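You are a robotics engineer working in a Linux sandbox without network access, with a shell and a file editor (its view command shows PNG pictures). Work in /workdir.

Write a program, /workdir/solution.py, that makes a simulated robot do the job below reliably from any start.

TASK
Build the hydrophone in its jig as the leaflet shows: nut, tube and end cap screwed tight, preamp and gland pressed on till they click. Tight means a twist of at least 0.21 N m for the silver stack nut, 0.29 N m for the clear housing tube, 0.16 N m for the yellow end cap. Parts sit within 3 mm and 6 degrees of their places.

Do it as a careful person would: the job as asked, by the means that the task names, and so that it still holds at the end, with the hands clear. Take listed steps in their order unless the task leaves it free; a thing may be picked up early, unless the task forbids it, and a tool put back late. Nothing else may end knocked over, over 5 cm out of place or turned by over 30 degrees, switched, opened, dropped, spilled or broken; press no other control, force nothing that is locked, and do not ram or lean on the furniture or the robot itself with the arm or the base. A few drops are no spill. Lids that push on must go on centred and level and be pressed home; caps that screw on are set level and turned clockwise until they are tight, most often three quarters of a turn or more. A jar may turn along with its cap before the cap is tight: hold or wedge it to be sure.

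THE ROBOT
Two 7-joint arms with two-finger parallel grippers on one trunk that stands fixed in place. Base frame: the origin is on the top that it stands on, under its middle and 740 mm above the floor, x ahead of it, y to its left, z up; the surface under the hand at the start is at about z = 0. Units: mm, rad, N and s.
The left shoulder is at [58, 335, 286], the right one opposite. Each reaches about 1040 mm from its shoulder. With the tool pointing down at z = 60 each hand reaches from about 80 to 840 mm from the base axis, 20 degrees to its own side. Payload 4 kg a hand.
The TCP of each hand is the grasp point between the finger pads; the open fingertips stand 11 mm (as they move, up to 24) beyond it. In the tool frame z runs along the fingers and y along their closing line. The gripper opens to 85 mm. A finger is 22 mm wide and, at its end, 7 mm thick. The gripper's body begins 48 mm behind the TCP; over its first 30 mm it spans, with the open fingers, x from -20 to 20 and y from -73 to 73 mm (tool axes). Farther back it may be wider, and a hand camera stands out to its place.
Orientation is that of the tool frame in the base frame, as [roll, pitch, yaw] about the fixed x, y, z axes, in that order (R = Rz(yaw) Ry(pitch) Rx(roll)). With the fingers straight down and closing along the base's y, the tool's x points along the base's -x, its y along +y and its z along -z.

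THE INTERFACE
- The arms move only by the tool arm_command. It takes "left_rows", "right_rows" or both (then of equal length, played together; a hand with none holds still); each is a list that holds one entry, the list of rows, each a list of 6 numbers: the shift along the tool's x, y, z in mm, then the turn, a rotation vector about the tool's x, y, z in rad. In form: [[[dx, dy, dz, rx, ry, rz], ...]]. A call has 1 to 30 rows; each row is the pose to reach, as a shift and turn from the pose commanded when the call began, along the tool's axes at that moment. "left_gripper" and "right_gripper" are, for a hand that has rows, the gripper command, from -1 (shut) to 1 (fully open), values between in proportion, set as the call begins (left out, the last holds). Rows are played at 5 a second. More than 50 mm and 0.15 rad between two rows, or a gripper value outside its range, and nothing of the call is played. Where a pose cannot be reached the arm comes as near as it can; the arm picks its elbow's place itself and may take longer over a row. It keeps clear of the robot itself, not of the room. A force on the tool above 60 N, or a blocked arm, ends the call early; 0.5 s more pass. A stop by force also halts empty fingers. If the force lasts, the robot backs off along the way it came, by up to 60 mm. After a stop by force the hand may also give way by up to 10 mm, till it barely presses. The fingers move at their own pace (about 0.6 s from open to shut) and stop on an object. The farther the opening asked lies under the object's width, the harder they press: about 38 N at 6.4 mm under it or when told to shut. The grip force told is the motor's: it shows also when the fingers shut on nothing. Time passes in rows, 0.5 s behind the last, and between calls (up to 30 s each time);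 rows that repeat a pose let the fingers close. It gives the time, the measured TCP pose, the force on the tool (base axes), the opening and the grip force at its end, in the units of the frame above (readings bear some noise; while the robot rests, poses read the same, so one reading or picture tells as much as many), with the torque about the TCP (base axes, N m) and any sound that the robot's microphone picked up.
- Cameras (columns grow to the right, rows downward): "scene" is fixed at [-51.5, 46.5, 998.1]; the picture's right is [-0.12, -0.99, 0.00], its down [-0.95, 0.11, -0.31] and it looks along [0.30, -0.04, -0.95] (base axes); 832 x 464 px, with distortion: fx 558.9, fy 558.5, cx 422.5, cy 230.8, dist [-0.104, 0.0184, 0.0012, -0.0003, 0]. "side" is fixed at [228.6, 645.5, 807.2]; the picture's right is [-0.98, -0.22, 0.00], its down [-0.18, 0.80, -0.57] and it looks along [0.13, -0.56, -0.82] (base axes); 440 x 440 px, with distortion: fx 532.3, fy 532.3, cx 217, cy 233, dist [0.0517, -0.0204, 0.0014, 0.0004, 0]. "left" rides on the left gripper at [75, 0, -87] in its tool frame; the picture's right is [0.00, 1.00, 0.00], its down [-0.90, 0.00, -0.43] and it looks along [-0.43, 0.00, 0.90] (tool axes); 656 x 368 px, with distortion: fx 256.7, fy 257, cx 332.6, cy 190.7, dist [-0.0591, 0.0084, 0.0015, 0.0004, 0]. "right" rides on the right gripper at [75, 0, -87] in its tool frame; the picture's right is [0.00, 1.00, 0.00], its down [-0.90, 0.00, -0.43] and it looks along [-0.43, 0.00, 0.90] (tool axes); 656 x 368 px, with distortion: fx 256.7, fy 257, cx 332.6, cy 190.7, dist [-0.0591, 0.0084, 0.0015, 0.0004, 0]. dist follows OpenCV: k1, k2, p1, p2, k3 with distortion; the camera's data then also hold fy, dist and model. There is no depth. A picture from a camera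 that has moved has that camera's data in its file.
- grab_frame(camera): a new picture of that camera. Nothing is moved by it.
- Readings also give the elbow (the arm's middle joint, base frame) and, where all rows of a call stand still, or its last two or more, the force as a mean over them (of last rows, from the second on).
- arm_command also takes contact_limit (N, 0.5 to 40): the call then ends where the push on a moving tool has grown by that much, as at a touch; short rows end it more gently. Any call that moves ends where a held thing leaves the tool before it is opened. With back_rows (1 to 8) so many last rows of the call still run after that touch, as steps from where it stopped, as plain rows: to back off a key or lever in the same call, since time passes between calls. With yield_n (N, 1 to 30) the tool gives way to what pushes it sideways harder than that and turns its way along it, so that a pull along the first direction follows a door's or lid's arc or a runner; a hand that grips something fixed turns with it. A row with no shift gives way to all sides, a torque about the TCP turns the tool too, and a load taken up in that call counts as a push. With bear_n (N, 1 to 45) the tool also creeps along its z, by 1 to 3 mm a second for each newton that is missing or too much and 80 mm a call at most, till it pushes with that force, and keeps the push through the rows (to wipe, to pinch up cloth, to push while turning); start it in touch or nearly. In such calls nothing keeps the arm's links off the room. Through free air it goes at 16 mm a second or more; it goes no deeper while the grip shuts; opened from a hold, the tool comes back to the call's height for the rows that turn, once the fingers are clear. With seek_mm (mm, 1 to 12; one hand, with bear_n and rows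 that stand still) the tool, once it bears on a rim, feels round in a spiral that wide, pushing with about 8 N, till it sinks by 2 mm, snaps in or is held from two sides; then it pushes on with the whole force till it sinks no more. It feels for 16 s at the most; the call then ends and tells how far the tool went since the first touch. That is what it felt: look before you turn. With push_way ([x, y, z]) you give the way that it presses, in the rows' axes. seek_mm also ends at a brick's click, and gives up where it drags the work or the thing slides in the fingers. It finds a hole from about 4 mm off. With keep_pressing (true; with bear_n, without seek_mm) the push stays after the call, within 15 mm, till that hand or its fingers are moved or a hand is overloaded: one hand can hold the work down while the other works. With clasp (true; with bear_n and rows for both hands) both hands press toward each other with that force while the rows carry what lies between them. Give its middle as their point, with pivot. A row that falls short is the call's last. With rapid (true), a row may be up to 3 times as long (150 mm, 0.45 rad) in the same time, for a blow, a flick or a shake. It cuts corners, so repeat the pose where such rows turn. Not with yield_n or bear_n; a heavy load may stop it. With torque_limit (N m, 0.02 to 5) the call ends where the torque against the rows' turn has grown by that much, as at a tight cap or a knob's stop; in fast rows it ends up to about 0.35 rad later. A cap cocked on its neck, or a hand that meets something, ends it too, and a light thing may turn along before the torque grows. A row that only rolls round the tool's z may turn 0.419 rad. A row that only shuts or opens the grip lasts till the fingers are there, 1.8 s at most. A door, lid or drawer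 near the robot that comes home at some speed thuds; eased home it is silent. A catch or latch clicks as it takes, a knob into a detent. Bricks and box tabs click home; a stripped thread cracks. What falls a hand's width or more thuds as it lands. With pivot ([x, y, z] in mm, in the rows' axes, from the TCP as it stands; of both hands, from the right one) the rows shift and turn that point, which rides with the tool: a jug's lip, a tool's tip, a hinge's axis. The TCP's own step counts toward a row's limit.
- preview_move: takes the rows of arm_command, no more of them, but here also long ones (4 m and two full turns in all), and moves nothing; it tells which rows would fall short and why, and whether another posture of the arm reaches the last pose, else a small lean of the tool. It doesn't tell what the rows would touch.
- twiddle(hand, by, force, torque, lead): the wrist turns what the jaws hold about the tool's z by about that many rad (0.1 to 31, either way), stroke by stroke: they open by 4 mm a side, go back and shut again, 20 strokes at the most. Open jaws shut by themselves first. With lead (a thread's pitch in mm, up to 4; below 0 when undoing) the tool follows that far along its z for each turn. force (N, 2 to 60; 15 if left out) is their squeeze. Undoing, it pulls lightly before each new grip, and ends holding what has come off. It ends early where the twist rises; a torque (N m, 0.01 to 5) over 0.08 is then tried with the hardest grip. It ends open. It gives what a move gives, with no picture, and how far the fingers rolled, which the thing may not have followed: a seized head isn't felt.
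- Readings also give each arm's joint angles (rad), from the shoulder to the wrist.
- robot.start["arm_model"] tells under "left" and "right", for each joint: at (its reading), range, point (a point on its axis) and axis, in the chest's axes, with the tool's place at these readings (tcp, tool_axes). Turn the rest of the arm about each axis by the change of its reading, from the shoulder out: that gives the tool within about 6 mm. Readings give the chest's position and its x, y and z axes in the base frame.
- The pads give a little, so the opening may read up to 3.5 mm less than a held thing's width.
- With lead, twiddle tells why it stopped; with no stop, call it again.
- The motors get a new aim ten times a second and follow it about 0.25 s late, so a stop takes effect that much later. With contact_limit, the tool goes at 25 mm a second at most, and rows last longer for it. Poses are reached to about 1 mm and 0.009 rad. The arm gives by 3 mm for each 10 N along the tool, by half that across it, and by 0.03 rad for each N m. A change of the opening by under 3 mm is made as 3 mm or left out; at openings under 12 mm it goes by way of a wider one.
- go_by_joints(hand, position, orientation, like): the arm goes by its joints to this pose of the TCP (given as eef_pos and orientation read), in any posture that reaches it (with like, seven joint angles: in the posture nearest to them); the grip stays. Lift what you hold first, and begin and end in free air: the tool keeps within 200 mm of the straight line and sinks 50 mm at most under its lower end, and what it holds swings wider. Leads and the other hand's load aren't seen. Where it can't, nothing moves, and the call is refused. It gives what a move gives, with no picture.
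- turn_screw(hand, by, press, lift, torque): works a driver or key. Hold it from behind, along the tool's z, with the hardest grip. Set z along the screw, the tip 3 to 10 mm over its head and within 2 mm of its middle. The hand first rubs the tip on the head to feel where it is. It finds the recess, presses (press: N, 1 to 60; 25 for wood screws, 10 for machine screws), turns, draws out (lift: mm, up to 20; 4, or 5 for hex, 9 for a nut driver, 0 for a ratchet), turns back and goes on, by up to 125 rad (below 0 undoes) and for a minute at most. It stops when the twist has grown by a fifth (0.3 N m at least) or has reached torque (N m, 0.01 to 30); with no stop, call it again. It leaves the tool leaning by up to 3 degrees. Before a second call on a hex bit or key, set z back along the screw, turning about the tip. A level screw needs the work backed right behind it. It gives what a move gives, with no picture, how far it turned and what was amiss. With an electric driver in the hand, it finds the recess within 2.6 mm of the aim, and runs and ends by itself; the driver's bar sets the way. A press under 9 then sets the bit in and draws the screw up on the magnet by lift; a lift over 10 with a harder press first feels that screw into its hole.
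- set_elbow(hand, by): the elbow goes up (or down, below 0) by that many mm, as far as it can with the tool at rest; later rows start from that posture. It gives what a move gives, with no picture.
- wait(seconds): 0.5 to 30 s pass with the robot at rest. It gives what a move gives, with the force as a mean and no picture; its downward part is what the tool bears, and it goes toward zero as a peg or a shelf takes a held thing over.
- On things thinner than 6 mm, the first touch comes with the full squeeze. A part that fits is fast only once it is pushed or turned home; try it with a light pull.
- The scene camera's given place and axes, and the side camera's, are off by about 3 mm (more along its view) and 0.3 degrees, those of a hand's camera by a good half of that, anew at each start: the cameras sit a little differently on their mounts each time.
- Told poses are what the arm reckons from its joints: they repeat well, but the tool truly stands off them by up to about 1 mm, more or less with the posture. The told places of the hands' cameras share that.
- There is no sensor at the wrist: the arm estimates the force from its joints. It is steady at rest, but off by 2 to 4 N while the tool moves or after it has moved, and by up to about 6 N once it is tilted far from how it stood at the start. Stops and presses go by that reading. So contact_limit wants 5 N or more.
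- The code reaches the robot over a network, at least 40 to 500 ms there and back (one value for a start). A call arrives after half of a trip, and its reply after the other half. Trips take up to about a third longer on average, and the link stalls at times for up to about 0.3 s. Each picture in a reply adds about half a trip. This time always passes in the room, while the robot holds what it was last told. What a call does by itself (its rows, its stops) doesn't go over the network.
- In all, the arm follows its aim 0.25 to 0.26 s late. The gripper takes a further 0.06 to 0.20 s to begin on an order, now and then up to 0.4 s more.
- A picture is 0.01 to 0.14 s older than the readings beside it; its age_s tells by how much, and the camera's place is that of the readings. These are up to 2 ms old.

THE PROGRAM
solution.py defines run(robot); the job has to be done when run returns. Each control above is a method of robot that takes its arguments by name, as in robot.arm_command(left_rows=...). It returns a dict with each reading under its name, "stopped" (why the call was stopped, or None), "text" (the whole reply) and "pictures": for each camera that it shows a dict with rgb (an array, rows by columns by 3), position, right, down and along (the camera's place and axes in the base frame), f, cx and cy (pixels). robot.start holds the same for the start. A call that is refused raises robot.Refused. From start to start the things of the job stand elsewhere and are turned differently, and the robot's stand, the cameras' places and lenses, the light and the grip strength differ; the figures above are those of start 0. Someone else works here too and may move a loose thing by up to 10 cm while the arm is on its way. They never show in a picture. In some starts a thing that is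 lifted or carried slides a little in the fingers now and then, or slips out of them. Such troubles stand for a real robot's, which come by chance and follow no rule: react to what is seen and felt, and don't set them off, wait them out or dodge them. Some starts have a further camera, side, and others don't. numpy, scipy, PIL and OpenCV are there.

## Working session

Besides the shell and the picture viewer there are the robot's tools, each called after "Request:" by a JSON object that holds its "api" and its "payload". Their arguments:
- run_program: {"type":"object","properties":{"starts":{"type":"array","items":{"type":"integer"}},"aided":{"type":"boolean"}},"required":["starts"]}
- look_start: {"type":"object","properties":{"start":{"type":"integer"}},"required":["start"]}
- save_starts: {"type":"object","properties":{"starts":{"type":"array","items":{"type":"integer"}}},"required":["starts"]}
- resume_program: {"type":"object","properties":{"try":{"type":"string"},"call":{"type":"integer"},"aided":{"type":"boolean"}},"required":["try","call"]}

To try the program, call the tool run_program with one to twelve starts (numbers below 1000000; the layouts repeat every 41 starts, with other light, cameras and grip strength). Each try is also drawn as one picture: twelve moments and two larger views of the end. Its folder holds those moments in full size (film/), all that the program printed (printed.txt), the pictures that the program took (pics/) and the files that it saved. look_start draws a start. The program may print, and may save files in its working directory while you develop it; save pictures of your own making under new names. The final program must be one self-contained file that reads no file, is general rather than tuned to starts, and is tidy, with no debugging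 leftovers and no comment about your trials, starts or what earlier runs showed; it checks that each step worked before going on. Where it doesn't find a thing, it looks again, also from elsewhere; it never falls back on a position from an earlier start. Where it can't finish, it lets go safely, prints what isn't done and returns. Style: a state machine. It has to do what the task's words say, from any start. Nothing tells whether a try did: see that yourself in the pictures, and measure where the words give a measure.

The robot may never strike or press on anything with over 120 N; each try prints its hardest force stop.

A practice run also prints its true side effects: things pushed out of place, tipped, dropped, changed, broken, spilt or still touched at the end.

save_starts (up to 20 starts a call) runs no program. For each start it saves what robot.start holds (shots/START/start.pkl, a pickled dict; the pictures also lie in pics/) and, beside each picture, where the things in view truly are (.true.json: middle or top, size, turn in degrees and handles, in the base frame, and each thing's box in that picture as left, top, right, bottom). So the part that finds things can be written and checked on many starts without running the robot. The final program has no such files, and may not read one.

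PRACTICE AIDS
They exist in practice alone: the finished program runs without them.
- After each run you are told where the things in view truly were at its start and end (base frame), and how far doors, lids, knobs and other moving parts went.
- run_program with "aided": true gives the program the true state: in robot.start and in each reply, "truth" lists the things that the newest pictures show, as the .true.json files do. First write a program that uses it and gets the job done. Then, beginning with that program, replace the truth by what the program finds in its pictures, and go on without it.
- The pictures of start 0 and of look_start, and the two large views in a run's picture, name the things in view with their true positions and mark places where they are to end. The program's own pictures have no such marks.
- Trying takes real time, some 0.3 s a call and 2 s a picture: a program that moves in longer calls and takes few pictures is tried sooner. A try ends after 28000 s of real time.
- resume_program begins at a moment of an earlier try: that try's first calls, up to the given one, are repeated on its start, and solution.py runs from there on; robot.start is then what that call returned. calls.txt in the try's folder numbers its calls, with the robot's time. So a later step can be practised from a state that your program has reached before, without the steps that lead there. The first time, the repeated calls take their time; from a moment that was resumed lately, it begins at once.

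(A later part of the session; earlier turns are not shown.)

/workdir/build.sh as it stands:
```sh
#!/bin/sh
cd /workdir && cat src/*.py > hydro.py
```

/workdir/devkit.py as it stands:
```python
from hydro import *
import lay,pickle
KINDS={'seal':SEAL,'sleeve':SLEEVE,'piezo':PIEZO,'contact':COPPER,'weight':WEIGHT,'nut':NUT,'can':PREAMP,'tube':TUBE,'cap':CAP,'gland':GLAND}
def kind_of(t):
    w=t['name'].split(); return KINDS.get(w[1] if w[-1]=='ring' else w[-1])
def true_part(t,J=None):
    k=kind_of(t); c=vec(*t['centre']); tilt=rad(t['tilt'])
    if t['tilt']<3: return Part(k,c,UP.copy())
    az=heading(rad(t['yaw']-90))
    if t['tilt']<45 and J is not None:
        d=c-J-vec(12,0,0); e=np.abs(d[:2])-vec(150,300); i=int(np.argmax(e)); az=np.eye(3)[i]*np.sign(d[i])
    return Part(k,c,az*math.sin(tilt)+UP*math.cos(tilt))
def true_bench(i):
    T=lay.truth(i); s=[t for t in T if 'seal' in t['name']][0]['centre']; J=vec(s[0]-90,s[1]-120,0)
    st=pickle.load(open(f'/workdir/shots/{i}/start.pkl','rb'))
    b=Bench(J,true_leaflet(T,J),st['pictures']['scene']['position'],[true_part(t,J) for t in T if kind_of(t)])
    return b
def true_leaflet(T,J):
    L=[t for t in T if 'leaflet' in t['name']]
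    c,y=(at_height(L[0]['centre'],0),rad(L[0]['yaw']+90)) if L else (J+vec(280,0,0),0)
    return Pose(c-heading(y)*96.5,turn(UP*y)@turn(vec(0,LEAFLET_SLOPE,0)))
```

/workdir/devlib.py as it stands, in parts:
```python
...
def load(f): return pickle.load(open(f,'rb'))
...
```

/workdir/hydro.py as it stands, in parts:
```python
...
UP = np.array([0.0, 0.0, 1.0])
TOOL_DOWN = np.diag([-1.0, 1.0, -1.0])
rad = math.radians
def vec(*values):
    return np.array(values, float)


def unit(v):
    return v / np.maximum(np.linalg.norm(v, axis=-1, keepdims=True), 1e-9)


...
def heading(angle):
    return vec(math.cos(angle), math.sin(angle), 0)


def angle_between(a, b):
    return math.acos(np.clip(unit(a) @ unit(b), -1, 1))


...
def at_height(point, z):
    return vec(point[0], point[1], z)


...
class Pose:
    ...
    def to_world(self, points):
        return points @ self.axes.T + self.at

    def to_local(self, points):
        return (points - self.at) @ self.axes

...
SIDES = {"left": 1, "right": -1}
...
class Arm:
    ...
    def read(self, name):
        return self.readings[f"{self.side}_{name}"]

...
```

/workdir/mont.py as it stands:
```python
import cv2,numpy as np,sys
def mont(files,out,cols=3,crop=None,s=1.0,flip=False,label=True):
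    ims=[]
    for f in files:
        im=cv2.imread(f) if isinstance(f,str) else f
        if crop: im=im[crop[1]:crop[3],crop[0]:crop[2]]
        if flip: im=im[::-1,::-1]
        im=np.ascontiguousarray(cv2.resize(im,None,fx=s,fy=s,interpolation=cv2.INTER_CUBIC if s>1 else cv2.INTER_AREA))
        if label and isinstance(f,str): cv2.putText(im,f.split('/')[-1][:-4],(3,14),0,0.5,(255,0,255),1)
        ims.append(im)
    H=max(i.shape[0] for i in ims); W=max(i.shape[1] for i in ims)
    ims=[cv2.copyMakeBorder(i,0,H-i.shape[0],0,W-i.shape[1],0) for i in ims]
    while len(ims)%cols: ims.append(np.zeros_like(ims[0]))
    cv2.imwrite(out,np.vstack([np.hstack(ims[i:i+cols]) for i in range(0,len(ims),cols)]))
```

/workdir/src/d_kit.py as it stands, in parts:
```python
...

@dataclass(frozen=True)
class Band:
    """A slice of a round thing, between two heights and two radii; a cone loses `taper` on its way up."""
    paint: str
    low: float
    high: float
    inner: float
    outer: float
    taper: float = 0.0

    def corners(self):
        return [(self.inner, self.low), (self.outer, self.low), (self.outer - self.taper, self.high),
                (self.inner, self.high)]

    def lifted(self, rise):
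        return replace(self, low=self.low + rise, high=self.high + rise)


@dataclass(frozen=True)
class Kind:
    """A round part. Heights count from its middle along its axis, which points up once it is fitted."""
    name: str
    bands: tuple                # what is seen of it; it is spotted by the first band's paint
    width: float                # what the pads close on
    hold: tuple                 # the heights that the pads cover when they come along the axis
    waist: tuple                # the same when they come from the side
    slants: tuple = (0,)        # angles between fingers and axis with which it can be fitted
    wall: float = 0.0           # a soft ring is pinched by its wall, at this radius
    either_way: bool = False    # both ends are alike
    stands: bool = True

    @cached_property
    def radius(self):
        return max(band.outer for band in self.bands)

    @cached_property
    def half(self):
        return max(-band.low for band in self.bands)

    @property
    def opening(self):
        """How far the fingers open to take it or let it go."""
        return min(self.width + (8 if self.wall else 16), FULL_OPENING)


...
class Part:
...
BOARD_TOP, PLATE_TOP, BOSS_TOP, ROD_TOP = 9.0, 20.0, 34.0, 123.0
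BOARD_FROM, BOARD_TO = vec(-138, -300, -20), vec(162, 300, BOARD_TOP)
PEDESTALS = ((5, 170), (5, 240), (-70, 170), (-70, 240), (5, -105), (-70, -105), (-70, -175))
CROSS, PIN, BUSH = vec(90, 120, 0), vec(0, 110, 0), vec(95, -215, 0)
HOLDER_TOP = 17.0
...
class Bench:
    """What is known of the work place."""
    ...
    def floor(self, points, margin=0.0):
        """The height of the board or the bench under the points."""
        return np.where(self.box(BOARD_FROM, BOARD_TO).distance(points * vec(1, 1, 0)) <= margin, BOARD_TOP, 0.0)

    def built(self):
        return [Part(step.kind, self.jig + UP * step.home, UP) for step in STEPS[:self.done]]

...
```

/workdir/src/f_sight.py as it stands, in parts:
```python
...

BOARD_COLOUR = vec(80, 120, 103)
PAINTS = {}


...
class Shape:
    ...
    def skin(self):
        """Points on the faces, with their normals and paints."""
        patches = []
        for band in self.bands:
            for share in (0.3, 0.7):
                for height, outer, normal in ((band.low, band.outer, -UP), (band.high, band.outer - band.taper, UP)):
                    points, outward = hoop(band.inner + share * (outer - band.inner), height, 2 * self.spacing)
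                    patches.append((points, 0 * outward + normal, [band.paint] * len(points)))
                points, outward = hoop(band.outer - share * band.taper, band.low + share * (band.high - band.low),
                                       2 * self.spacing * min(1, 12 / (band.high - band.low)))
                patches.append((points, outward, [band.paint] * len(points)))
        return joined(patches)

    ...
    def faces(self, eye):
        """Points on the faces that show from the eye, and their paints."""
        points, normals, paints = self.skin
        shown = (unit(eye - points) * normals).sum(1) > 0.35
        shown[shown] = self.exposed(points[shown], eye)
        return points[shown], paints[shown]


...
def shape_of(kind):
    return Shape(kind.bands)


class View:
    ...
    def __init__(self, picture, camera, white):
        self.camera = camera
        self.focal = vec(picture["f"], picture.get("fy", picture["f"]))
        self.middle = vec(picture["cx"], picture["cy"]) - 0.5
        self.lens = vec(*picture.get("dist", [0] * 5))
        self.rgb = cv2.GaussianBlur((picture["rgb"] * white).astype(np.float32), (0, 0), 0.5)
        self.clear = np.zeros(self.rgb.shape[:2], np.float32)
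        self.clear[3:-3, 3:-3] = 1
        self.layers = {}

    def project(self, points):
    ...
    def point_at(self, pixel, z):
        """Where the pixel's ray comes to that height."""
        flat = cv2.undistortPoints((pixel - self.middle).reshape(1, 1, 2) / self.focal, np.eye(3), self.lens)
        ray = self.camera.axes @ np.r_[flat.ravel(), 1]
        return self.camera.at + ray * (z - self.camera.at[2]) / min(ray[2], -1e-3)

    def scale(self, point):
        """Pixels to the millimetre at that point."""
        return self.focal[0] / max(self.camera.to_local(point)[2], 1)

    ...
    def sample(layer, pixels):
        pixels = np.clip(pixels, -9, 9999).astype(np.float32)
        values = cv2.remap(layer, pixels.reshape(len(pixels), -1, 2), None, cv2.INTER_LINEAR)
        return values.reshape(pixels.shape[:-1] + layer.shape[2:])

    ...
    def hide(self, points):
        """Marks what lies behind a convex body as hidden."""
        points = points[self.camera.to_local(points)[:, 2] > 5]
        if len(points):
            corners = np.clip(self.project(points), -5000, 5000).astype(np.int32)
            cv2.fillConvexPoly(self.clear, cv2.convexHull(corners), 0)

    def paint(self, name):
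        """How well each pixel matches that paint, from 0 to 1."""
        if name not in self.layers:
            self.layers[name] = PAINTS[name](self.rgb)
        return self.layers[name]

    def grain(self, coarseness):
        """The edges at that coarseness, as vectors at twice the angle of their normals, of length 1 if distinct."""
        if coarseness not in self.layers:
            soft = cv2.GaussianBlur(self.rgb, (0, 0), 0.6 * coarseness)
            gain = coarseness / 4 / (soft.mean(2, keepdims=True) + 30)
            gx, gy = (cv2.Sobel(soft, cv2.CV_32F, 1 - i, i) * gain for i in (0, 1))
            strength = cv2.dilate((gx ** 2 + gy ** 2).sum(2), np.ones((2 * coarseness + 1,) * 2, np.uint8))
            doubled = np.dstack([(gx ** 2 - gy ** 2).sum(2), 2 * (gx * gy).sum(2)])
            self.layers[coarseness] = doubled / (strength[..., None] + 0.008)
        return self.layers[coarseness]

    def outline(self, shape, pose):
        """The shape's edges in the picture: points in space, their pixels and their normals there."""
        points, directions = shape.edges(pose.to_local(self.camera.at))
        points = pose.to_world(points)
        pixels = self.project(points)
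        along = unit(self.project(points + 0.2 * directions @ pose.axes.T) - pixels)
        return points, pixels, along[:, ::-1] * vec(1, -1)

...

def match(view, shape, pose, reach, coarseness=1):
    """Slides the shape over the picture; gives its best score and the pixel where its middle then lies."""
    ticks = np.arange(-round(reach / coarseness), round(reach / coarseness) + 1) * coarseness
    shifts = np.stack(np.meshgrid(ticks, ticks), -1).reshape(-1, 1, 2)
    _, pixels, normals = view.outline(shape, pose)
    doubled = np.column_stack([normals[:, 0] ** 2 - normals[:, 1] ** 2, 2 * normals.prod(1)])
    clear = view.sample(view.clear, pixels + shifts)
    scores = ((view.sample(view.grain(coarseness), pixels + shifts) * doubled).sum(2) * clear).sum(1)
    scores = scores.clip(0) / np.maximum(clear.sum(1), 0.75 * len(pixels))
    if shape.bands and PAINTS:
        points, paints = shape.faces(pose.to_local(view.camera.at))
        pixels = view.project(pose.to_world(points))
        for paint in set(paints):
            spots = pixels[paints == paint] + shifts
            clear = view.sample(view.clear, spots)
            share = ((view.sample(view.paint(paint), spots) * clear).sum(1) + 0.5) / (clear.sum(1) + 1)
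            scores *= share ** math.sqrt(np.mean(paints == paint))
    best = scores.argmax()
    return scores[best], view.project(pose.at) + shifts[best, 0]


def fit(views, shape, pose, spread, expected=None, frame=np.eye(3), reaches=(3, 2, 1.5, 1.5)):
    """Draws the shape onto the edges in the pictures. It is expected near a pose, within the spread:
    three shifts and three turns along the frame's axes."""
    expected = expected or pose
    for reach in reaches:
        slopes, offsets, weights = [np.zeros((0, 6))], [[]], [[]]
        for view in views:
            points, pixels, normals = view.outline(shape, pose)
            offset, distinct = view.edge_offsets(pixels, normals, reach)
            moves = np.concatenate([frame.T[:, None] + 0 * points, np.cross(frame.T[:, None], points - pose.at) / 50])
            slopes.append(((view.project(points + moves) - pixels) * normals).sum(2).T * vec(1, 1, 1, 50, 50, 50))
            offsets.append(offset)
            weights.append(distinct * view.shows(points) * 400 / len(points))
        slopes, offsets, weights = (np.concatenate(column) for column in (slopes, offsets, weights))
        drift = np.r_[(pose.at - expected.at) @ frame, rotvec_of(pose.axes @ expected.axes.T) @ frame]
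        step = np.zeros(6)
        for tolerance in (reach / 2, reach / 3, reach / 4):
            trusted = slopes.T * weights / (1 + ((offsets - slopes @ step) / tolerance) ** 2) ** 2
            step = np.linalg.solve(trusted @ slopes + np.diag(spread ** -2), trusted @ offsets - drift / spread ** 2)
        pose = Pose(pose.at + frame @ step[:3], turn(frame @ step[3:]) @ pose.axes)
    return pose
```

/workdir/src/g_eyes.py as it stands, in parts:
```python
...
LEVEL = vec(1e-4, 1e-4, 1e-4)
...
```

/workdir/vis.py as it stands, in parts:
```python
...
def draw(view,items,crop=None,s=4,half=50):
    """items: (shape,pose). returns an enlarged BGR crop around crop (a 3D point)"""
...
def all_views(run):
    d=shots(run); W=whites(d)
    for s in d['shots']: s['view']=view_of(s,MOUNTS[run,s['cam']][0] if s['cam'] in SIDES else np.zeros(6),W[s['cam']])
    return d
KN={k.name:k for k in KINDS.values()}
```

View /workdir/v/a.png

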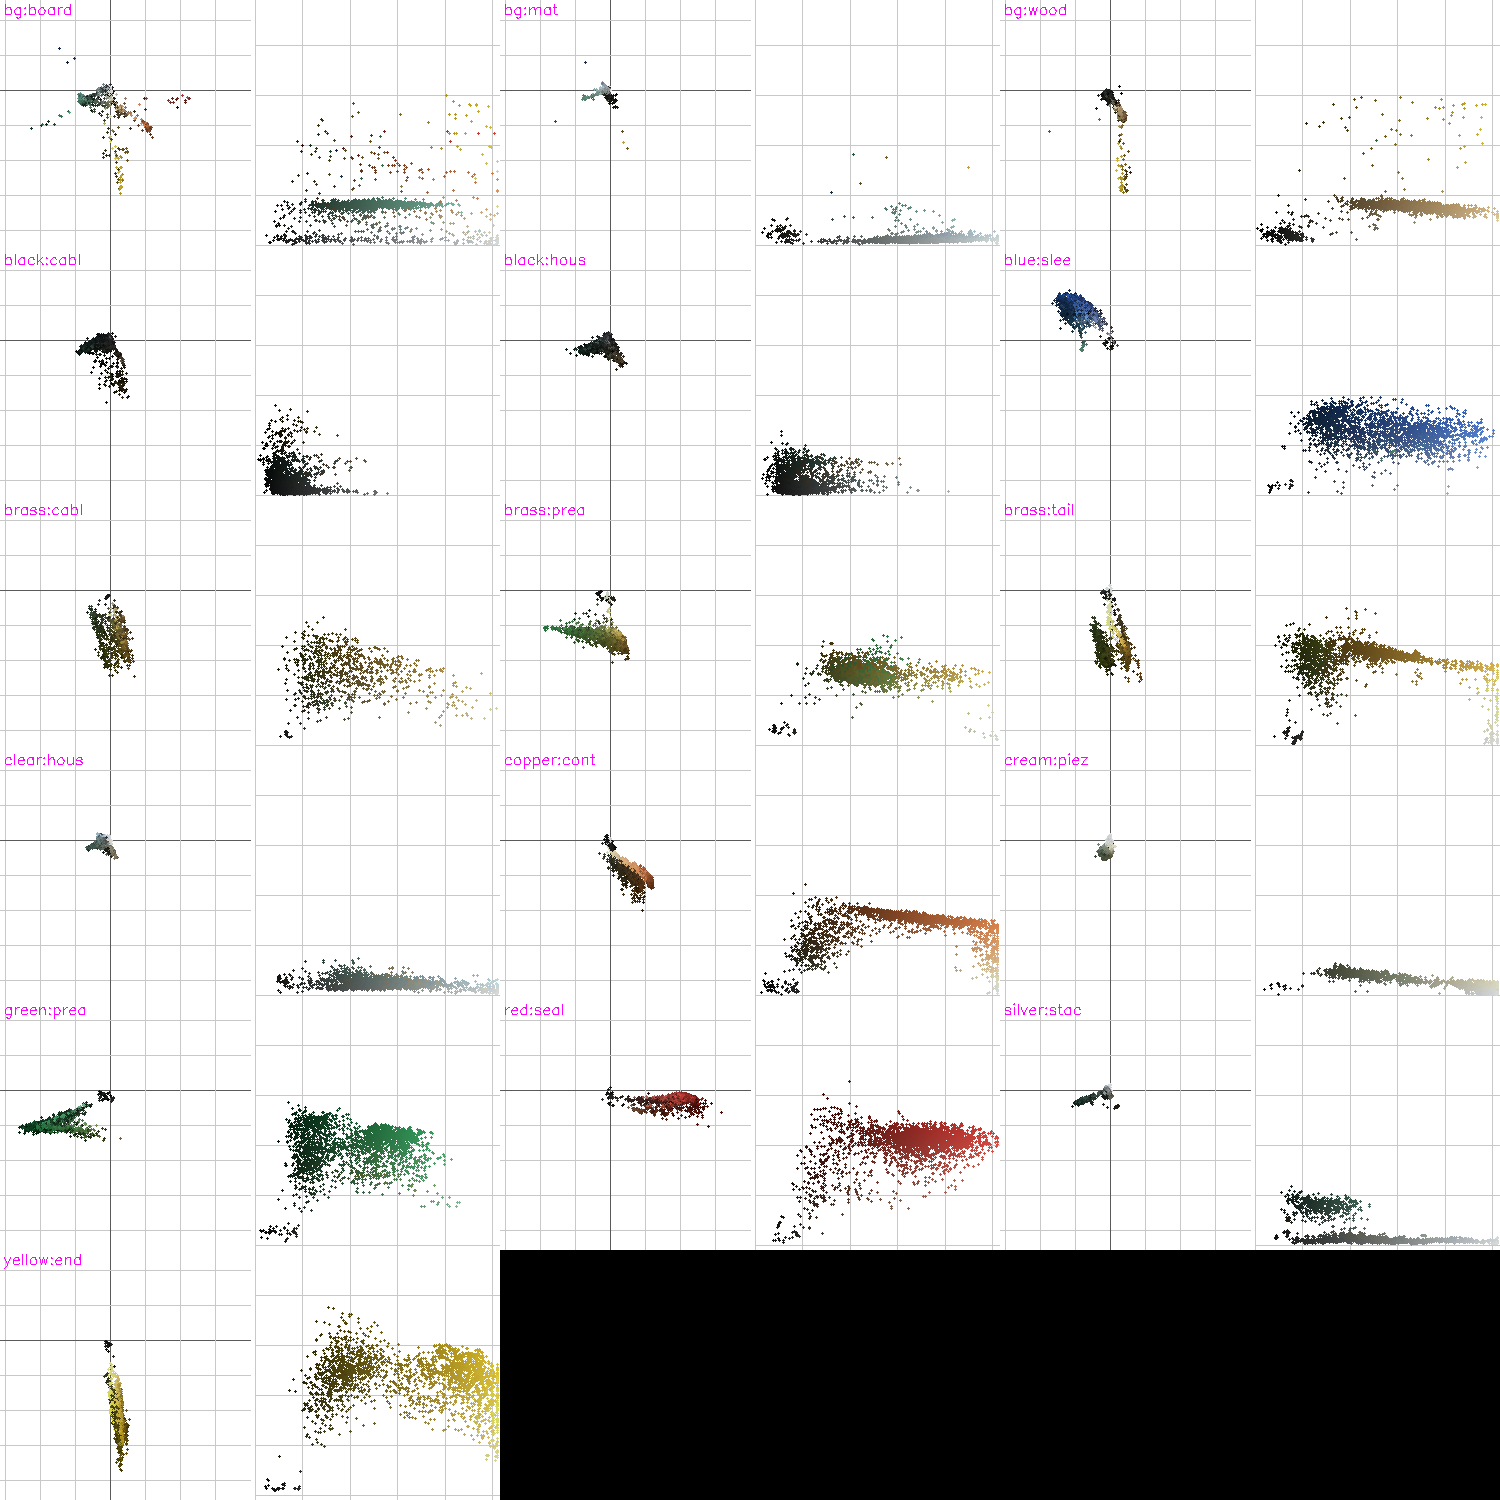

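```bash
cd /workdir; python - <<'E'
p='src/f_sight.py'; s=open(p).read()
s=s.replace('''BOARD_COLOUR = vec(80, 120, 103)
PAINTS = {}
''','''@dataclass(frozen=True)
class Paint:
    """A range of colours. Hue (degrees) and depth are polar coordinates of (log R/G, log B/G)."""
    hue: tuple = (-360, 360)
    depth: tuple = (-1, 9)
    light: tuple = (-99, 999)
    glares: bool = False


PAINTS = {"board": Paint((-180, -140), (0.22, 0.6), (30, 999)),
          "red": Paint((-27, 12), (0.5, 9)),
          "blue": Paint((105, 172), (0.3, 9)),
          "green": Paint((-172, -115), (0.6, 9)),
          "yellow": Paint((-102, -72), (0.65, 9), glares=True),
          "brass": Paint((-118, -64), (0.55, 1.25), glares=True),
          "copper": Paint((-66, -28), (0.52, 9), glares=True),
          "cream": Paint((-150, -65), (0.06, 0.33), (55, 999), glares=True),
          "silver": Paint(depth=(-1, 0.17), light=(25, 999), glares=True),
          "clear": Paint(depth=(-1, 0.28), light=(45, 999)),
          "black": Paint(depth=(-1, 0.38), light=(-99, 68))}
BOARD_COLOUR = vec(80, 120, 103)


def within(values, limits, softness):
    return np.clip(np.minimum(values - limits[0], limits[1] - values) / softness + 0.5, 0, 1)
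''')
s=s.replace('''    def paint(self, name):
        """How well each pixel matches that paint, from 0 to 1."""
        if name not in self.layers:
            self.layers[name] = PAINTS[name](self.rgb)
        return self.layers[name]
''','''    @cached_property
    def colours(self):
        red, green, blue = cv2.split(np.log(self.rgb + 8))
        return np.degrees(np.arctan2(blue - green, red - green)), np.hypot(red - green, blue - green), self.rgb.max(2)

    def paint(self, name):
        """How well each pixel matches that paint, from 0 to 1."""
        if name not in self.layers:
            paint, (hue, depth, light) = PAINTS[name], self.colours
            likeness = within(hue, paint.hue, 10) * within(depth, paint.depth, 0.12) * within(light, paint.light, 30)
            self.layers[name] = np.maximum(likeness, self.glare * np.float32(0.6 * paint.glares))
        return self.layers[name]
''')
s=s.replace('''        self.clear = np.zeros(''','''        self.glare = picture["rgb"][..., 1] > 225
        self.clear = np.zeros(''')
s=s.replace("    if shape.bands and PAINTS:","    if shape.bands:")
open(p,'w').write(s)

p='src/g_eyes.py'; s=open(p).read()
s+='''def attitudes(kind):
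    """The directions that a loose part's axis may have, the likeliest first."""
    lying = [heading(rad(azimuth)) for azimuth in range(0, 180 if kind.either_way else 360, 12)]
    if kind.half > kind.radius:
        return [UP] + lying
    standing = [UP] + [unit(UP + 0.4 * heading(rad(azimuth))) for azimuth in range(0, 360, 45)]
    return standing + lying[::2] + ([] if kind.either_way else [-UP])


def settled(bench, view, part, pixel, anchor=0.0):
    """The part at rest on the bench, where its axis at the anchor's height is seen at that pixel."""
    for _ in range(2):
        part = replace(part, at=view.point_at(pixel, part.at[2] + anchor * part.axis[2]) - anchor * part.axis)
        part = replace(part, at=at_height(part.at, bench.resting_height(part)))
    return replace(part, at=view.point_at(pixel, part.at[2] + anchor * part.axis[2]) - anchor * part.axis)


def coarseness(view, part):
    return int(np.clip(round(shape_of(part.kind).size * view.scale(part.at) / 32), 1, 6))


def refine(views, part):
    """Fits a loose part to the pictures; gives how well it matches the last of them, and the part."""
    shape, rough = shape_of(part.kind), coarseness(views[-1], part)
    pose = fit(views, shape, part.pose, vec(6, 6, 1.5, 0.15, 0.15, 0.15), reaches=(2 * rough + 1, rough + 2, 3, 2, 1.5))
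    if abs(pose.axes[2, 2]) > math.cos(rad(7)):
        upright = Pose(pose.at, np.eye(3) if pose.axes[2, 2] > 0 else TOOL_DOWN)
        pose = fit(views, shape, upright, np.r_[6, 6, 1.5, LEVEL], Pose(part.at, upright.axes), reaches=(2, 1.5))
    return match(views[-1], shape, pose, 0)[0], Part(part.kind, pose.at, pose.axes[:, 2])


def seeds(bench, view, kind, around, radius):
    """Pixels worth a closer look: patches of the part's paint or, for a grey part, the dark spot of its hole."""
    cell, paint = 2.0, kind.bands[0].paint
    low = np.maximum(around[:2] - radius, bench.jig[:2] + TABLE_FROM)
    high = np.minimum(around[:2] + radius, bench.jig[:2] + TABLE_TO)
    grid = np.stack(np.meshgrid(*(np.arange(a, b, cell) for a, b in zip(low, high)), [PLATE_TOP]), -1)[:, :, 0]
    pixels = view.project(grid)
    free = view.sample(view.clear, pixels) * (np.abs(grid - bench.jig)[..., :2].max(-1) > 50)
    heat = cv2.GaussianBlur(view.sample(view.paint(paint), pixels) * free, (0, 0), min(kind.radius, 14) / 2 / cell)
    if paint == "silver":
        light = np.log(view.sample(view.colours[2], pixels) + 10)
        heat *= cv2.GaussianBlur(cv2.morphologyEx(light, cv2.MORPH_BLACKHAT, np.ones((7, 7), np.uint8)), (0, 0), 1) * 2
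    for _ in range(10):
        _, peak, _, (column, row) = cv2.minMaxLoc(heat)
        if peak < 0.2:
            return
        yield grid[row, column]
        cv2.circle(heat, (column, row), int(max(1.6 * kind.radius, 16) / cell), 0, -1)


def spot(bench, view, kind, around, radius):
    """What looks like that kind of part within the radius round a place: each with its score, the best first."""
    shape, anchor = shape_of(kind), (kind.bands[0].low + kind.bands[0].high) / 2
    found = []
    for seed in seeds(bench, view, kind, around, radius):
        guesses = []
        for axis in attitudes(kind):
            guess = settled(bench, view, Part(kind, seed, axis), view.project(seed), anchor)
            reach = (0.5 * kind.radius + 4) * view.scale(seed)
            score, pixel = match(view, shape, guess.pose, reach, coarseness(view, guess))
            guesses.append((score, len(guesses), settled(bench, view, guess, pixel)))
            if score > 0.6:
                break
        best = [refine([view], guess) for score, _, guess in sorted(guesses)[-3:] if score > 0.12]
        found += sorted(best, key=lambda sighting: sighting[0])[-1:]
    return sorted(found, key=lambda sighting: -sighting[0])


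'''
open(p,'w').write(s)

p='src/d_kit.py'; s=open(p).read()
s=s.replace('''PEDESTALS = (''','''TABLE_FROM, TABLE_TO = vec(-420, -640), vec(330, 590)
PEDESTALS = (''')
s=s.replace('''    def built(self):''','''    def resting_height(self, part):
        """The height of a part's middle when it lies at its place."""
        points = part.points()
        lowest = points[points[:, 2] < points[:, 2].min() + 1.5]
        seats = vec(*PEDESTALS, CROSS[:2]) + self.jig[:2]
        on_holder = np.linalg.norm(seats - part.at[:2], axis=1).min() < 10
        return part.at[2] - lowest[:, 2].min() + (HOLDER_TOP if on_holder else np.median(self.floor(lowest)))

    def built(self):''')
open(p,'w').write(s)
E
./build.sh
cat >> vis.py <<'E'
def bench_of(d):
    T=sum([s['truth'] for s in d['shots'][:9]],[]); return Bench(d['J'],true_leaflet(T,d['J']),vec(0,0,900),[])
def hide_leaflet(v,b):
    g=np.stack(np.meshgrid([0],np.linspace(-212,212,9),np.linspace(-2,299,9)),-1).reshape(-1,3); v.hide(b.leaflet.to_world(g))
E
cat > t/spot.py <<'E'
from vis import *
import time,sys
GT=pickle.load(open('/workdir/gt.pkl','rb')); R={}; bad=[]
for run in RUNS[:int(os.environ.get('N',16))]:
    d=all_views(run); b=bench_of(d); S=[s for s in d['shots'] if s['cam'] in SIDES]
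    for i,s in enumerate(S):
        if s['tag'].split()[0] not in('look','hover'): continue
        k=KN[s['tag'].split(' ',1)[1]]; v=s['view']; hide_leaflet(v,b)
        G=[Part(k,at,ax) for n,at,ax,idx,t in GT[run] if n==k.name and i in idx]
        if not G: continue
        g=min(G,key=lambda p:np.linalg.norm(v.project(p.at)-((333,68) if 'look' in s['tag'] else (333,180))))
        t0=time.time(); F=spot(b,v,k,g.at+vec(3,2,0),120); dt=time.time()-t0
        near=[(sc,p) for sc,p in F if np.linalg.norm(p.at-g.at)<12]; others=[sc for sc,p in F if all(np.linalg.norm(p.at-q.at)>12 for q in G)]
        sc,p=near[0] if near else (0,None)
        e=np.linalg.norm(p.at-g.at) if p else 99; a=math.degrees(angle_between(p.axis,g.axis)) if p else 99
        if k.either_way: a=min(a,180-a)
        R.setdefault(k.name,[]).append((sc,max(others+[0]),e,a,dt))
        if e>2.5 or a>6 or sc<max(others+[0])+.05:
            print(run,s['tag'],'score',round(sc,2),'other',round(max(others+[0]),2),'err',round(e,1),round(a),'tilt',round(math.degrees(g.tilt)))
            h=int(shape_of(k).size*v.scale(g.at)*0.6)+3
            bad.append(cv2.resize(draw(v,[(shape_of(k),p.pose)] if p else [],g.at,s=max(2,round(125/h)),half=h),(250,250)))
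for n,r in R.items():
    r=np.array(r); print(f'{n:13s} n{len(r)} score min {r[:,0].min():.2f} q10 {np.quantile(r[:,0],.1):.2f} med {np.median(r[:,0]):.2f} | other max {r[:,1].max():.2f} med {np.median(r[:,1]):.2f} | err {np.median(r[:,2]):.2f} ang {np.median(r[:,3]):.1f} t {r[:,4].mean():.2f}')
if bad: mont(bad[:24],'v/a.png',cols=6)
E
time python - < t/spot.py
```

```text
024_start0 look sleeve score 0.7 other 0 err 2.6 0 tilt 0
024_start0 hover sleeve score 0.64 other 0.37 err 4.3 0 tilt 0
024_start0 hover housing tube score 0.17 other 0 err 7.1 175 tilt 86
024_start0 look contact ring score 0.35 other 0 err 0.3 10 tilt 0
024_start0 look stack nut score 0.75 other 0.29 err 2.1 13 tilt 0
024_start0 hover stack nut score 0.32 other 0.25 err 5.5 28 tilt 0
024_start0 look preamp score 0.5 other 0 err 3.1 0 tilt 29
024_start0 hover preamp score 0.26 other 0 err 8.0 161 tilt 29
024_start7 look seal ring score 0.73 other 0.25 err 1.2 8 tilt 0
024_start7 hover seal ring score 0.27 other 0.34 err 9.3 22 tilt 0
024_start7 look contact ring score 0.34 other 0 err 0.7 8 tilt 0
024_start7 look tail weight score 0.59 other 0 err 2.0 10 tilt 0
024_start7 hover stack nut score 0.35 other 0.22 err 9.5 88 tilt 0
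024_start7 look end cap score 0.52 other 0 err 2.4 8 tilt 0
024_start13 hover piezo ring score 0.49 other 0.38 err 2.3 32 tilt 0
024_start13 look seal ring score 0.75 other 0.3 err 2.2 9 tilt 0
024_start13 hover contact ring score 0.55 other 0.51 err 0.5 0 tilt 0
024_start13 look tail weight score 0.52 other 0 err 0.7 7 tilt 0
024_start13 look end cap score 0.62 other 0 err 2.3 11 tilt 0
024_start17 look sleeve score 0.69 other 0.28 err 3.8 1 tilt 90
024_start17 hover sleeve score 0.6 other 0 err 8.5 9 tilt 90
024_start17 look seal ring score 0.66 other 0.07 err 2.1 11 tilt 0
024_start17 look contact ring score 0.48 other 0 err 1.1 12 tilt 0
024_start17 look tail weight score 0.6 other 0 err 3.2 13 tilt 0
024_start17 hover tail weight score 0.71 other 0 err 2.9 0 tilt 0
024_start17 look stack nut score 0.34 other 0.38 err 5.2 30 tilt 0
024_start17 hover stack nut score 0 other 0.44 err 99 81 tilt 0
024_start17 hover preamp score 0.58 other 0 err 5.9 180 tilt 0
025_start42 look seal ring score 0.69 other 0.14 err 1.1 9 tilt 0
025_start42 hover seal ring score 0.27 other 0.35 err 8.5 22 tilt 0
025_start42 hover housing tube score 0.22 other 0.15 err 5.2 167 tilt 84
025_start42 look contact ring score 0.47 other 0 err 2.7 13 tilt 0
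025_start42 look tail weight score 0.5 other 0.14 err 0.8 8 tilt 0
025_start42 look stack nut score 0.67 other 0.43 err 2.0 17 tilt 0
025_start42 hover stack nut score 0 other 0.5 err 99 81 tilt 0
025_start42 hover preamp score 0.56 other 0 err 2.7 0 tilt 0
025_start43 hover sleeve score 0.68 other 0.39 err 4.3 0 tilt 0
025_start43 look seal ring score 0.66 other 0 err 2.6 11 tilt 0
025_start43 hover seal ring score 0 other 0.37 err 99 81 tilt 0
025_start43 look contact ring score 0.35 other 0 err 1.9 8 tilt 0
025_start43 look tail weight score 0.46 other 0 err 0.7 8 tilt 0
025_start43 hover stack nut score 0.41 other 0.42 err 2.0 0 tilt 0
025_start44 hover sleeve score 0.56 other 0.22 err 3.7 0 tilt 0
025_start44 look seal ring score 0.33 other 0 err 9.0 19 tilt 0
025_start44 hover housing tube score 0.37 other 0 err 2.7 8 tilt 91
025_start44 look contact ring score 0.48 other 0 err 0.3 11 tilt 0
025_start44 look tail weight score 0.51 other 0 err 1.2 19 tilt 0
025_start44 look stack nut score 0.66 other 0.39 err 2.3 18 tilt 0
025_start44 hover stack nut score 0.27 other 0.32 err 2.9 0 tilt 0
025_start44 look preamp score 0 other 0 err 99 99 tilt 0
025_start45 hover sleeve score 0.69 other 0.36 err 4.1 0 tilt 0
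025_start45 look seal ring score 0.71 other 0.07 err 1.6 9 tilt 0
025_start45 look contact ring score 0.32 other 0 err 0.9 9 tilt 0
025_start45 look tail weight score 0.59 other 0 err 0.9 11 tilt 0
025_start45 hover stack nut score 0.44 other 0.41 err 0.7 0 tilt 0
025_start45 hover preamp score 0.62 other 0 err 4.7 180 tilt 0
025_start45 hover end cap score 0.57 other 0.15 err 2.5 12 tilt 0
025_start46 hover sleeve score 0.66 other 0 err 3.5 0 tilt 0
025_start46 look seal ring score 0.66 other 0 err 2.4 11 tilt 0
025_start46 look contact ring score 0.35 other 0.12 err 0.4 9 tilt 0
025_start46 hover stack nut score 0.38 other 0.25 err 2.8 0 tilt 0
025_start46 look preamp score 0 other 0 err 99 99 tilt 0
025_start47 hover sleeve score 0.7 other 0 err 3.2 0 tilt 0
025_start47 look seal ring score 0.68 other 0.27 err 1.7 9 tilt 0
025_start47 look contact ring score 0.36 other 0 err 0.8 9 tilt 0
025_start47 hover preamp score 0.61 other 0 err 5.1 180 tilt 0
025_start47 hover end cap score 0.52 other 0.11 err 2.4 31 tilt 0
025_start49 hover seal ring score 0.58 other 0 err 2.7 0 tilt 0
025_start49 look tail weight score 0.73 other 0 err 1.5 20 tilt 0
025_start49 look stack nut score 0.79 other 0 err 0.9 8 tilt 0
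025_start49 hover preamp score 0.53 other 0 err 5.3 180 tilt 0
025_start49 look end cap score 0.45 other 0 err 2.6 11 tilt 0
025_start50 look seal ring score 0.71 other 0.11 err 1.9 8 tilt 0
025_start50 hover seal ring score 0.55 other 0 err 3.4 0 tilt 0
025_start50 look housing tube score 0.33 other 0 err 3.8 175 tilt 82
025_start50 hover housing tube score 0.34 other 0 err 3.4 1 tilt 82
025_start50 look contact ring score 0.36 other 0.12 err 0.7 8 tilt 0
025_start50 look tail weight score 0.46 other 0 err 1.0 9 tilt 0
025_start50 look stack nut score 0.37 other 0.41 err 2.9 22 tilt 0
025_start50 hover stack nut score 0.27 other 0.47 err 11.2 0 tilt 0
025_start50 hover preamp score 0.61 other 0 err 2.6 0 tilt 0
025_start51 look sleeve score 0.64 other 0 err 3.1 0 tilt 0
025_start51 hover sleeve score 0.65 other 0.37 err 3.5 0 tilt 0
025_start51 look seal ring score 0.71 other 0.1 err 1.4 10 tilt 0
025_start51 look contact ring score 0.38 other 0 err 0.6 9 tilt 0
025_start51 look stack nut score 0.65 other 0.24 err 2.5 18 tilt 0
025_start51 hover preamp score 0.55 other 0 err 2.7 0 tilt 0
025_start51 hover cable gland score 0.31 other 0.13 err 2.7 5 tilt 89
025_start52 hover sleeve score 0.67 other 0.19 err 3.1 0 tilt 0
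025_start52 look seal ring score 0.71 other 0 err 1.5 8 tilt 0
025_start52 look contact ring score 0.4 other 0 err 0.3 8 tilt 0
025_start52 hover tail weight score 0.27 other 0 err 3.4 6 tilt 28
025_start52 look stack nut score 0.7 other 0.32 err 2.0 17 tilt 0
025_start52 hover stack nut score 0.43 other 0.36 err 2.6 0 tilt 0
025_start52 look cable gland score 0.38 other 0.15 err 5.3 7 tilt 89
025_start52 hover cable gland score 0.4 other 0.1 err 2.5 2 tilt 89
025_start53 hover sleeve score 0.58 other 0.11 err 3.3 0 tilt 0
025_start53 look seal ring score 0 other 0.32 err 99 81 tilt 0
025_start53 look contact ring score 0.66 other 0.13 err 0.7 17 tilt 0
025_start53 look preamp score 0.22 other 0 err 3.2 0 tilt 0
025_start53 look end cap score 0.49 other 0 err 0.3 7 tilt 0
025_start54 hover piezo ring score 0.42 other 0.26 err 2.5 20 tilt 0
025_start54 look seal ring score 0.73 other 0.11 err 1.4 8 tilt 0
025_start54 look contact ring score 0.71 other 0 err 0.4 18 tilt 0
025_start54 hover preamp score 0.57 other 0 err 4.2 180 tilt 0
piezo ring    n32 score min 0.37 q10 0.48 med 0.59 | other max 0.45 med 0.13 | err 0.61 ang 0.0 t 1.58
sleeve        n30 score min 0.51 q10 0.60 med 0.66 | other max 0.39 med 0.00 | err 2.27 ang 0.0 t 0.26
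seal ring     n29 score min 0.00 q10 0.27 med 0.66 | other max 0.37 med 0.11 | err 1.72 ang 8.4 t 0.61
housing tube  n19 score min 0.17 q10 0.31 med 0.51 | other max 0.15 med 0.00 | err 0.56 ang 0.7 t 1.34
contact ring  n32 score min 0.32 q10 0.35 med 0.56 | other max 0.51 med 0.00 | err 0.56 ang 0.0 t 0.91
tail weight   n32 score min 0.27 q10 0.47 med 0.65 | other max 0.43 med 0.00 | err 1.21 ang 0.0 t 0.36
stack nut     n32 score min 0.00 q10 0.28 med 0.58 | other max 0.50 med 0.32 | err 2.03 ang 0.0 t 1.27
preamp        n32 score min 0.00 q10 0.29 med 0.61 | other max 0.00 med 0.00 | err 2.40 ang 0.0 t 0.50
end cap       n31 score min 0.43 q10 0.50 med 0.63 | other max 0.21 med 0.00 | err 0.50 ang 0.0 t 0.61
cable gland   n31 score min 0.26 q10 0.31 med 0.37 | other max 0.20 med 0.05 | err 1.04 ang 2.5 t 1.39
real	4m31.395s
user	4m30.736s
sys	0m1.414s
```

```bash
cd /workdir; python - <<'E'
p='src/f_sight.py'; s=open(p).read()
a=s.index('def match(view'); b=s.index('def fit(views')
s=s[:a]+'''def match(view, shape, pose, reach=0, coarseness=1):
    """Slides the shape over the picture; gives its best score and the pixel where its middle then lies."""
    ticks = np.arange(-round(reach / coarseness), round(reach / coarseness) + 1) * coarseness
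    height, width = view.clear.shape

    def share(layer, pixels, weights, doubt):
        columns, rows = (np.clip(np.round(pixels[:, i]).astype(int) + ticks[:, None], 0, size - 1)
                         for i, size in enumerate((width, height)))
        cells = rows[:, None] * width + columns
        clear = view.clear.take(cells)
        total = ((layer.take(cells) * clear) @ weights.astype(layer.dtype)).real.clip(0)
        return (total + doubt / 2) / (np.maximum(clear.sum(2), 0.75 * len(pixels)) + doubt)

    _, pixels, normals = view.outline(shape, pose)
    scores = share(view.grain(coarseness), pixels, (normals @ [1, -1j]) ** 2, 0)
    if shape.bands:
        points, paints = shape.faces(pose.to_local(view.camera.at))
        for paint in set(paints):
            chosen = paints == paint
            pixels = view.project(pose.to_world(points[chosen]))
            scores *= share(view.paint(paint), pixels, np.ones(len(pixels)), 1) ** math.sqrt(chosen.mean())
    row, column = np.unravel_index(scores.argmax(), scores.shape)
    return scores[row, column], view.project(pose.at) + ticks[[column, row]]


'''+s[b:]
s=s.replace('''            doubled = np.dstack([(gx ** 2 - gy ** 2).sum(2), 2 * (gx * gy).sum(2)])
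            self.layers[coarseness] = doubled / (strength[..., None] + 0.008)''','''            self.layers[coarseness] = ((gx + 1j * gy) ** 2).sum(2).astype(np.complex64) / (strength + 0.008)''')
s=s.replace('"""The edges at that coarseness, as vectors at twice the angle of their normals, of length 1 if distinct."""','"""The edges at that coarseness, as complex numbers at twice the angle of their normals; 1 long if distinct."""')
s=s.replace("* 400 / len(points))","* 80 / len(points))")
s=s.replace('''                patches.append((points, outward, [band.paint] * len(points)))''','''                if band.paint != "silver":      # its flanks mirror what is round it
                    patches.append((points, outward, [band.paint] * len(points)))''')
s=s.replace('''"red": Paint((-27, 12), (0.5, 9)),''','''"red": Paint((-27, 12), (0.35, 9)),''')
open(p,'w').write(s)

p='src/g_eyes.py'; s=open(p).read()
a=s.index('def refine(views'); b=s.index('def seeds(')
s=s[:a]+'''def likelihood(part):
    """How likely a loose part is to lie like this."""
    tilt = min(part.tilt, math.pi - part.tilt) if part.kind.either_way else part.tilt
    if tilt < rad(1) or part.kind.half > part.kind.radius:
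        return 1.0
    return 0.85 if tilt < rad(45) else 0.7


def refine(bench, views, part):
    """Fits a loose part to the pictures; gives how well it matches them, and the part."""
    shape, rough = shape_of(part.kind), coarseness(views[-1], part)
    reaches = (2 * rough + 1, rough + 2, 3, 2, 1.5)
    pose = fit(views, shape, part.pose, vec(6, 6, 1.2, 0.1, 0.1, 0.1), reaches=reaches)
    options = [Part(part.kind, pose.at, pose.axes[:, 2])]
    if abs(pose.axes[2, 2]) > math.cos(rad(22)):
        flat = replace(options[0], axis=UP * np.sign(pose.axes[2, 2]))
        flat = settled(bench, views[-1], flat, views[-1].project(flat.at))
        flat.at = fit(views, shape, flat.pose, np.r_[6, 6, 0.5, LEVEL], reaches=reaches[1:]).at
        options = [flat] + options * (angle_between(flat.axis, options[0].axis) > rad(7))
    scores = [np.mean([match(view, shape, p.pose)[0] for view in views]) * likelihood(p) for p in options]
    return max(scores), options[np.argmax(scores)]


'''+s[b:]
s=s.replace('''    heat = cv2.GaussianBlur(view.sample(view.paint(paint), pixels) * free, (0, 0), min(kind.radius, 14) / 2 / cell)
''','''    disc = cv2.getStructuringElement(cv2.MORPH_ELLIPSE, (2 * round(kind.radius / cell) + 3,) * 2)
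    heat = cv2.filter2D(view.sample(view.paint(paint), pixels) * free, -1, disc / disc.sum())
    heat = cv2.GaussianBlur(heat, (0, 0), 1.5)
''')
s=s.replace("if peak < 0.2:","if peak < 0.13:")
s=s.replace("guesses.append((score, len(guesses)","guesses.append((score * likelihood(guess), len(guesses)")
s=s.replace("best = [refine([view], guess) for","best = [refine(bench, [view], guess) for")
open(p,'w').write(s)
p='t/spot.py'; s=open(p).read()
s=s.replace("if e>2.5 or a>6 or","if e>3 or a>8 or").replace("RUNS[:int(os.environ.get('N',16))]","RUNS[int(os.environ.get('A',0))::int(os.environ.get('N',1))]").replace("'v/a.png'","'v/a'+os.environ.get('A','')+'.png'")
open(p,'w').write(s)
E
./build.sh; export OMP_NUM_THREADS=1 OPENBLAS_NUM_THREADS=1; time (A=0 N=2 python - < t/spot.py > /tmp/o0.txt & A=1 N=2 python - < t/spot.py > /tmp/o1.txt; wait); cat /tmp/o0.txt /tmp/o1.txt; python -c "
from mont import mont; mont(['v/a0.png','v/a1.png'],'v/a.png',cols=1,label=False)"
```

```text
024_start0 hover housing tube score 0.28 other 0 err 7.8 0 tilt 86
024_start0 hover preamp score 0.15 other 0 err 8.1 151 tilt 29
025_start42 hover housing tube score 0.29 other 0.14 err 5.7 1 tilt 84
025_start42 look stack nut score 0.49 other 0.34 err 9.6 13 tilt 0
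025_start42 hover stack nut score 0 other 0.36 err 99 81 tilt 0
025_start44 look preamp score 0 other 0 err 99 99 tilt 0
025_start46 look preamp score 0 other 0 err 99 99 tilt 0
025_start49 hover housing tube score 0.36 other 0 err 4.1 3 tilt 97
025_start51 look end cap score 0.53 other 0 err 2.4 27 tilt 11
025_start53 hover housing tube score 0.43 other 0 err 3.5 1 tilt 90
piezo ring    n16 score min 0.42 q10 0.49 med 0.61 | other max 0.35 med 0.11 | err 0.20 ang 0.0 t 0.86
sleeve        n15 score min 0.43 q10 0.55 med 0.63 | other max 0.38 med 0.00 | err 0.47 ang 0.0 t 0.31
seal ring     n14 score min 0.57 q10 0.57 med 0.72 | other max 0.12 med 0.00 | err 0.46 ang 0.0 t 0.24
housing tube  n9 score min 0.28 q10 0.29 med 0.40 | other max 0.14 med 0.00 | err 2.62 ang 0.7 t 1.07
contact ring  n16 score min 0.32 q10 0.33 med 0.58 | other max 0.00 med 0.00 | err 0.39 ang 0.0 t 0.75
tail weight   n16 score min 0.34 q10 0.52 med 0.61 | other max 0.27 med 0.00 | err 0.46 ang 0.0 t 0.41
stack nut     n16 score min 0.00 q10 0.43 med 0.59 | other max 0.37 med 0.23 | err 0.34 ang 0.0 t 0.77
preamp        n16 score min 0.00 q10 0.08 med 0.53 | other max 0.08 med 0.00 | err 0.86 ang 0.0 t 0.63
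end cap       n16 score min 0.45 q10 0.53 med 0.62 | other max 0.09 med 0.00 | err 0.48 ang 0.0 t 0.60
cable gland   n15 score min 0.29 q10 0.31 med 0.36 | other max 0.19 med 0.00 | err 0.79 ang 1.6 t 1.29
024_start17 hover sleeve score 0.61 other 0.37 err 7.1 9 tilt 90
024_start17 hover stack nut score 0.39 other 0.34 err 1.4 0 tilt 0
025_start50 look housing tube score 0.28 other 0 err 4.4 166 tilt 82
025_start50 hover housing tube score 0.21 other 0 err 5.2 5 tilt 82
025_start50 hover stack nut score 0.35 other 0.36 err 0.6 0 tilt 0
025_start52 hover housing tube score 0.34 other 0 err 3.2 4 tilt 92
piezo ring    n16 score min 0.38 q10 0.44 med 0.64 | other max 0.28 med 0.00 | err 0.31 ang 0.0 t 1.01
sleeve        n15 score min 0.61 q10 0.61 med 0.65 | other max 0.37 med 0.00 | err 0.48 ang 0.0 t 0.30
seal ring     n15 score min 0.55 q10 0.60 med 0.72 | other max 0.17 med 0.00 | err 0.27 ang 0.0 t 0.27
housing tube  n10 score min 0.21 q10 0.27 med 0.42 | other max 0.00 med 0.00 | err 0.63 ang 1.8 t 0.75
contact ring  n16 score min 0.29 q10 0.31 med 0.58 | other max 0.09 med 0.00 | err 0.41 ang 0.0 t 0.81
tail weight   n16 score min 0.25 q10 0.47 med 0.62 | other max 0.18 med 0.00 | err 0.59 ang 0.0 t 0.38
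stack nut     n16 score min 0.35 q10 0.41 med 0.62 | other max 0.39 med 0.30 | err 0.41 ang 0.0 t 0.91
preamp        n16 score min 0.54 q10 0.55 med 0.66 | other max 0.20 med 0.00 | err 0.52 ang 0.0 t 0.74
end cap       n15 score min 0.44 q10 0.54 med 0.68 | other max 0.09 med 0.00 | err 0.38 ang 0.0 t 0.71
cable gland   n16 score min 0.34 q10 0.35 med 0.40 | other max 0.18 med 0.00 | err 1.23 ang 0.8 t 1.44
real	1m56.991s
user	3m38.834s
sys	0m1.643s
```

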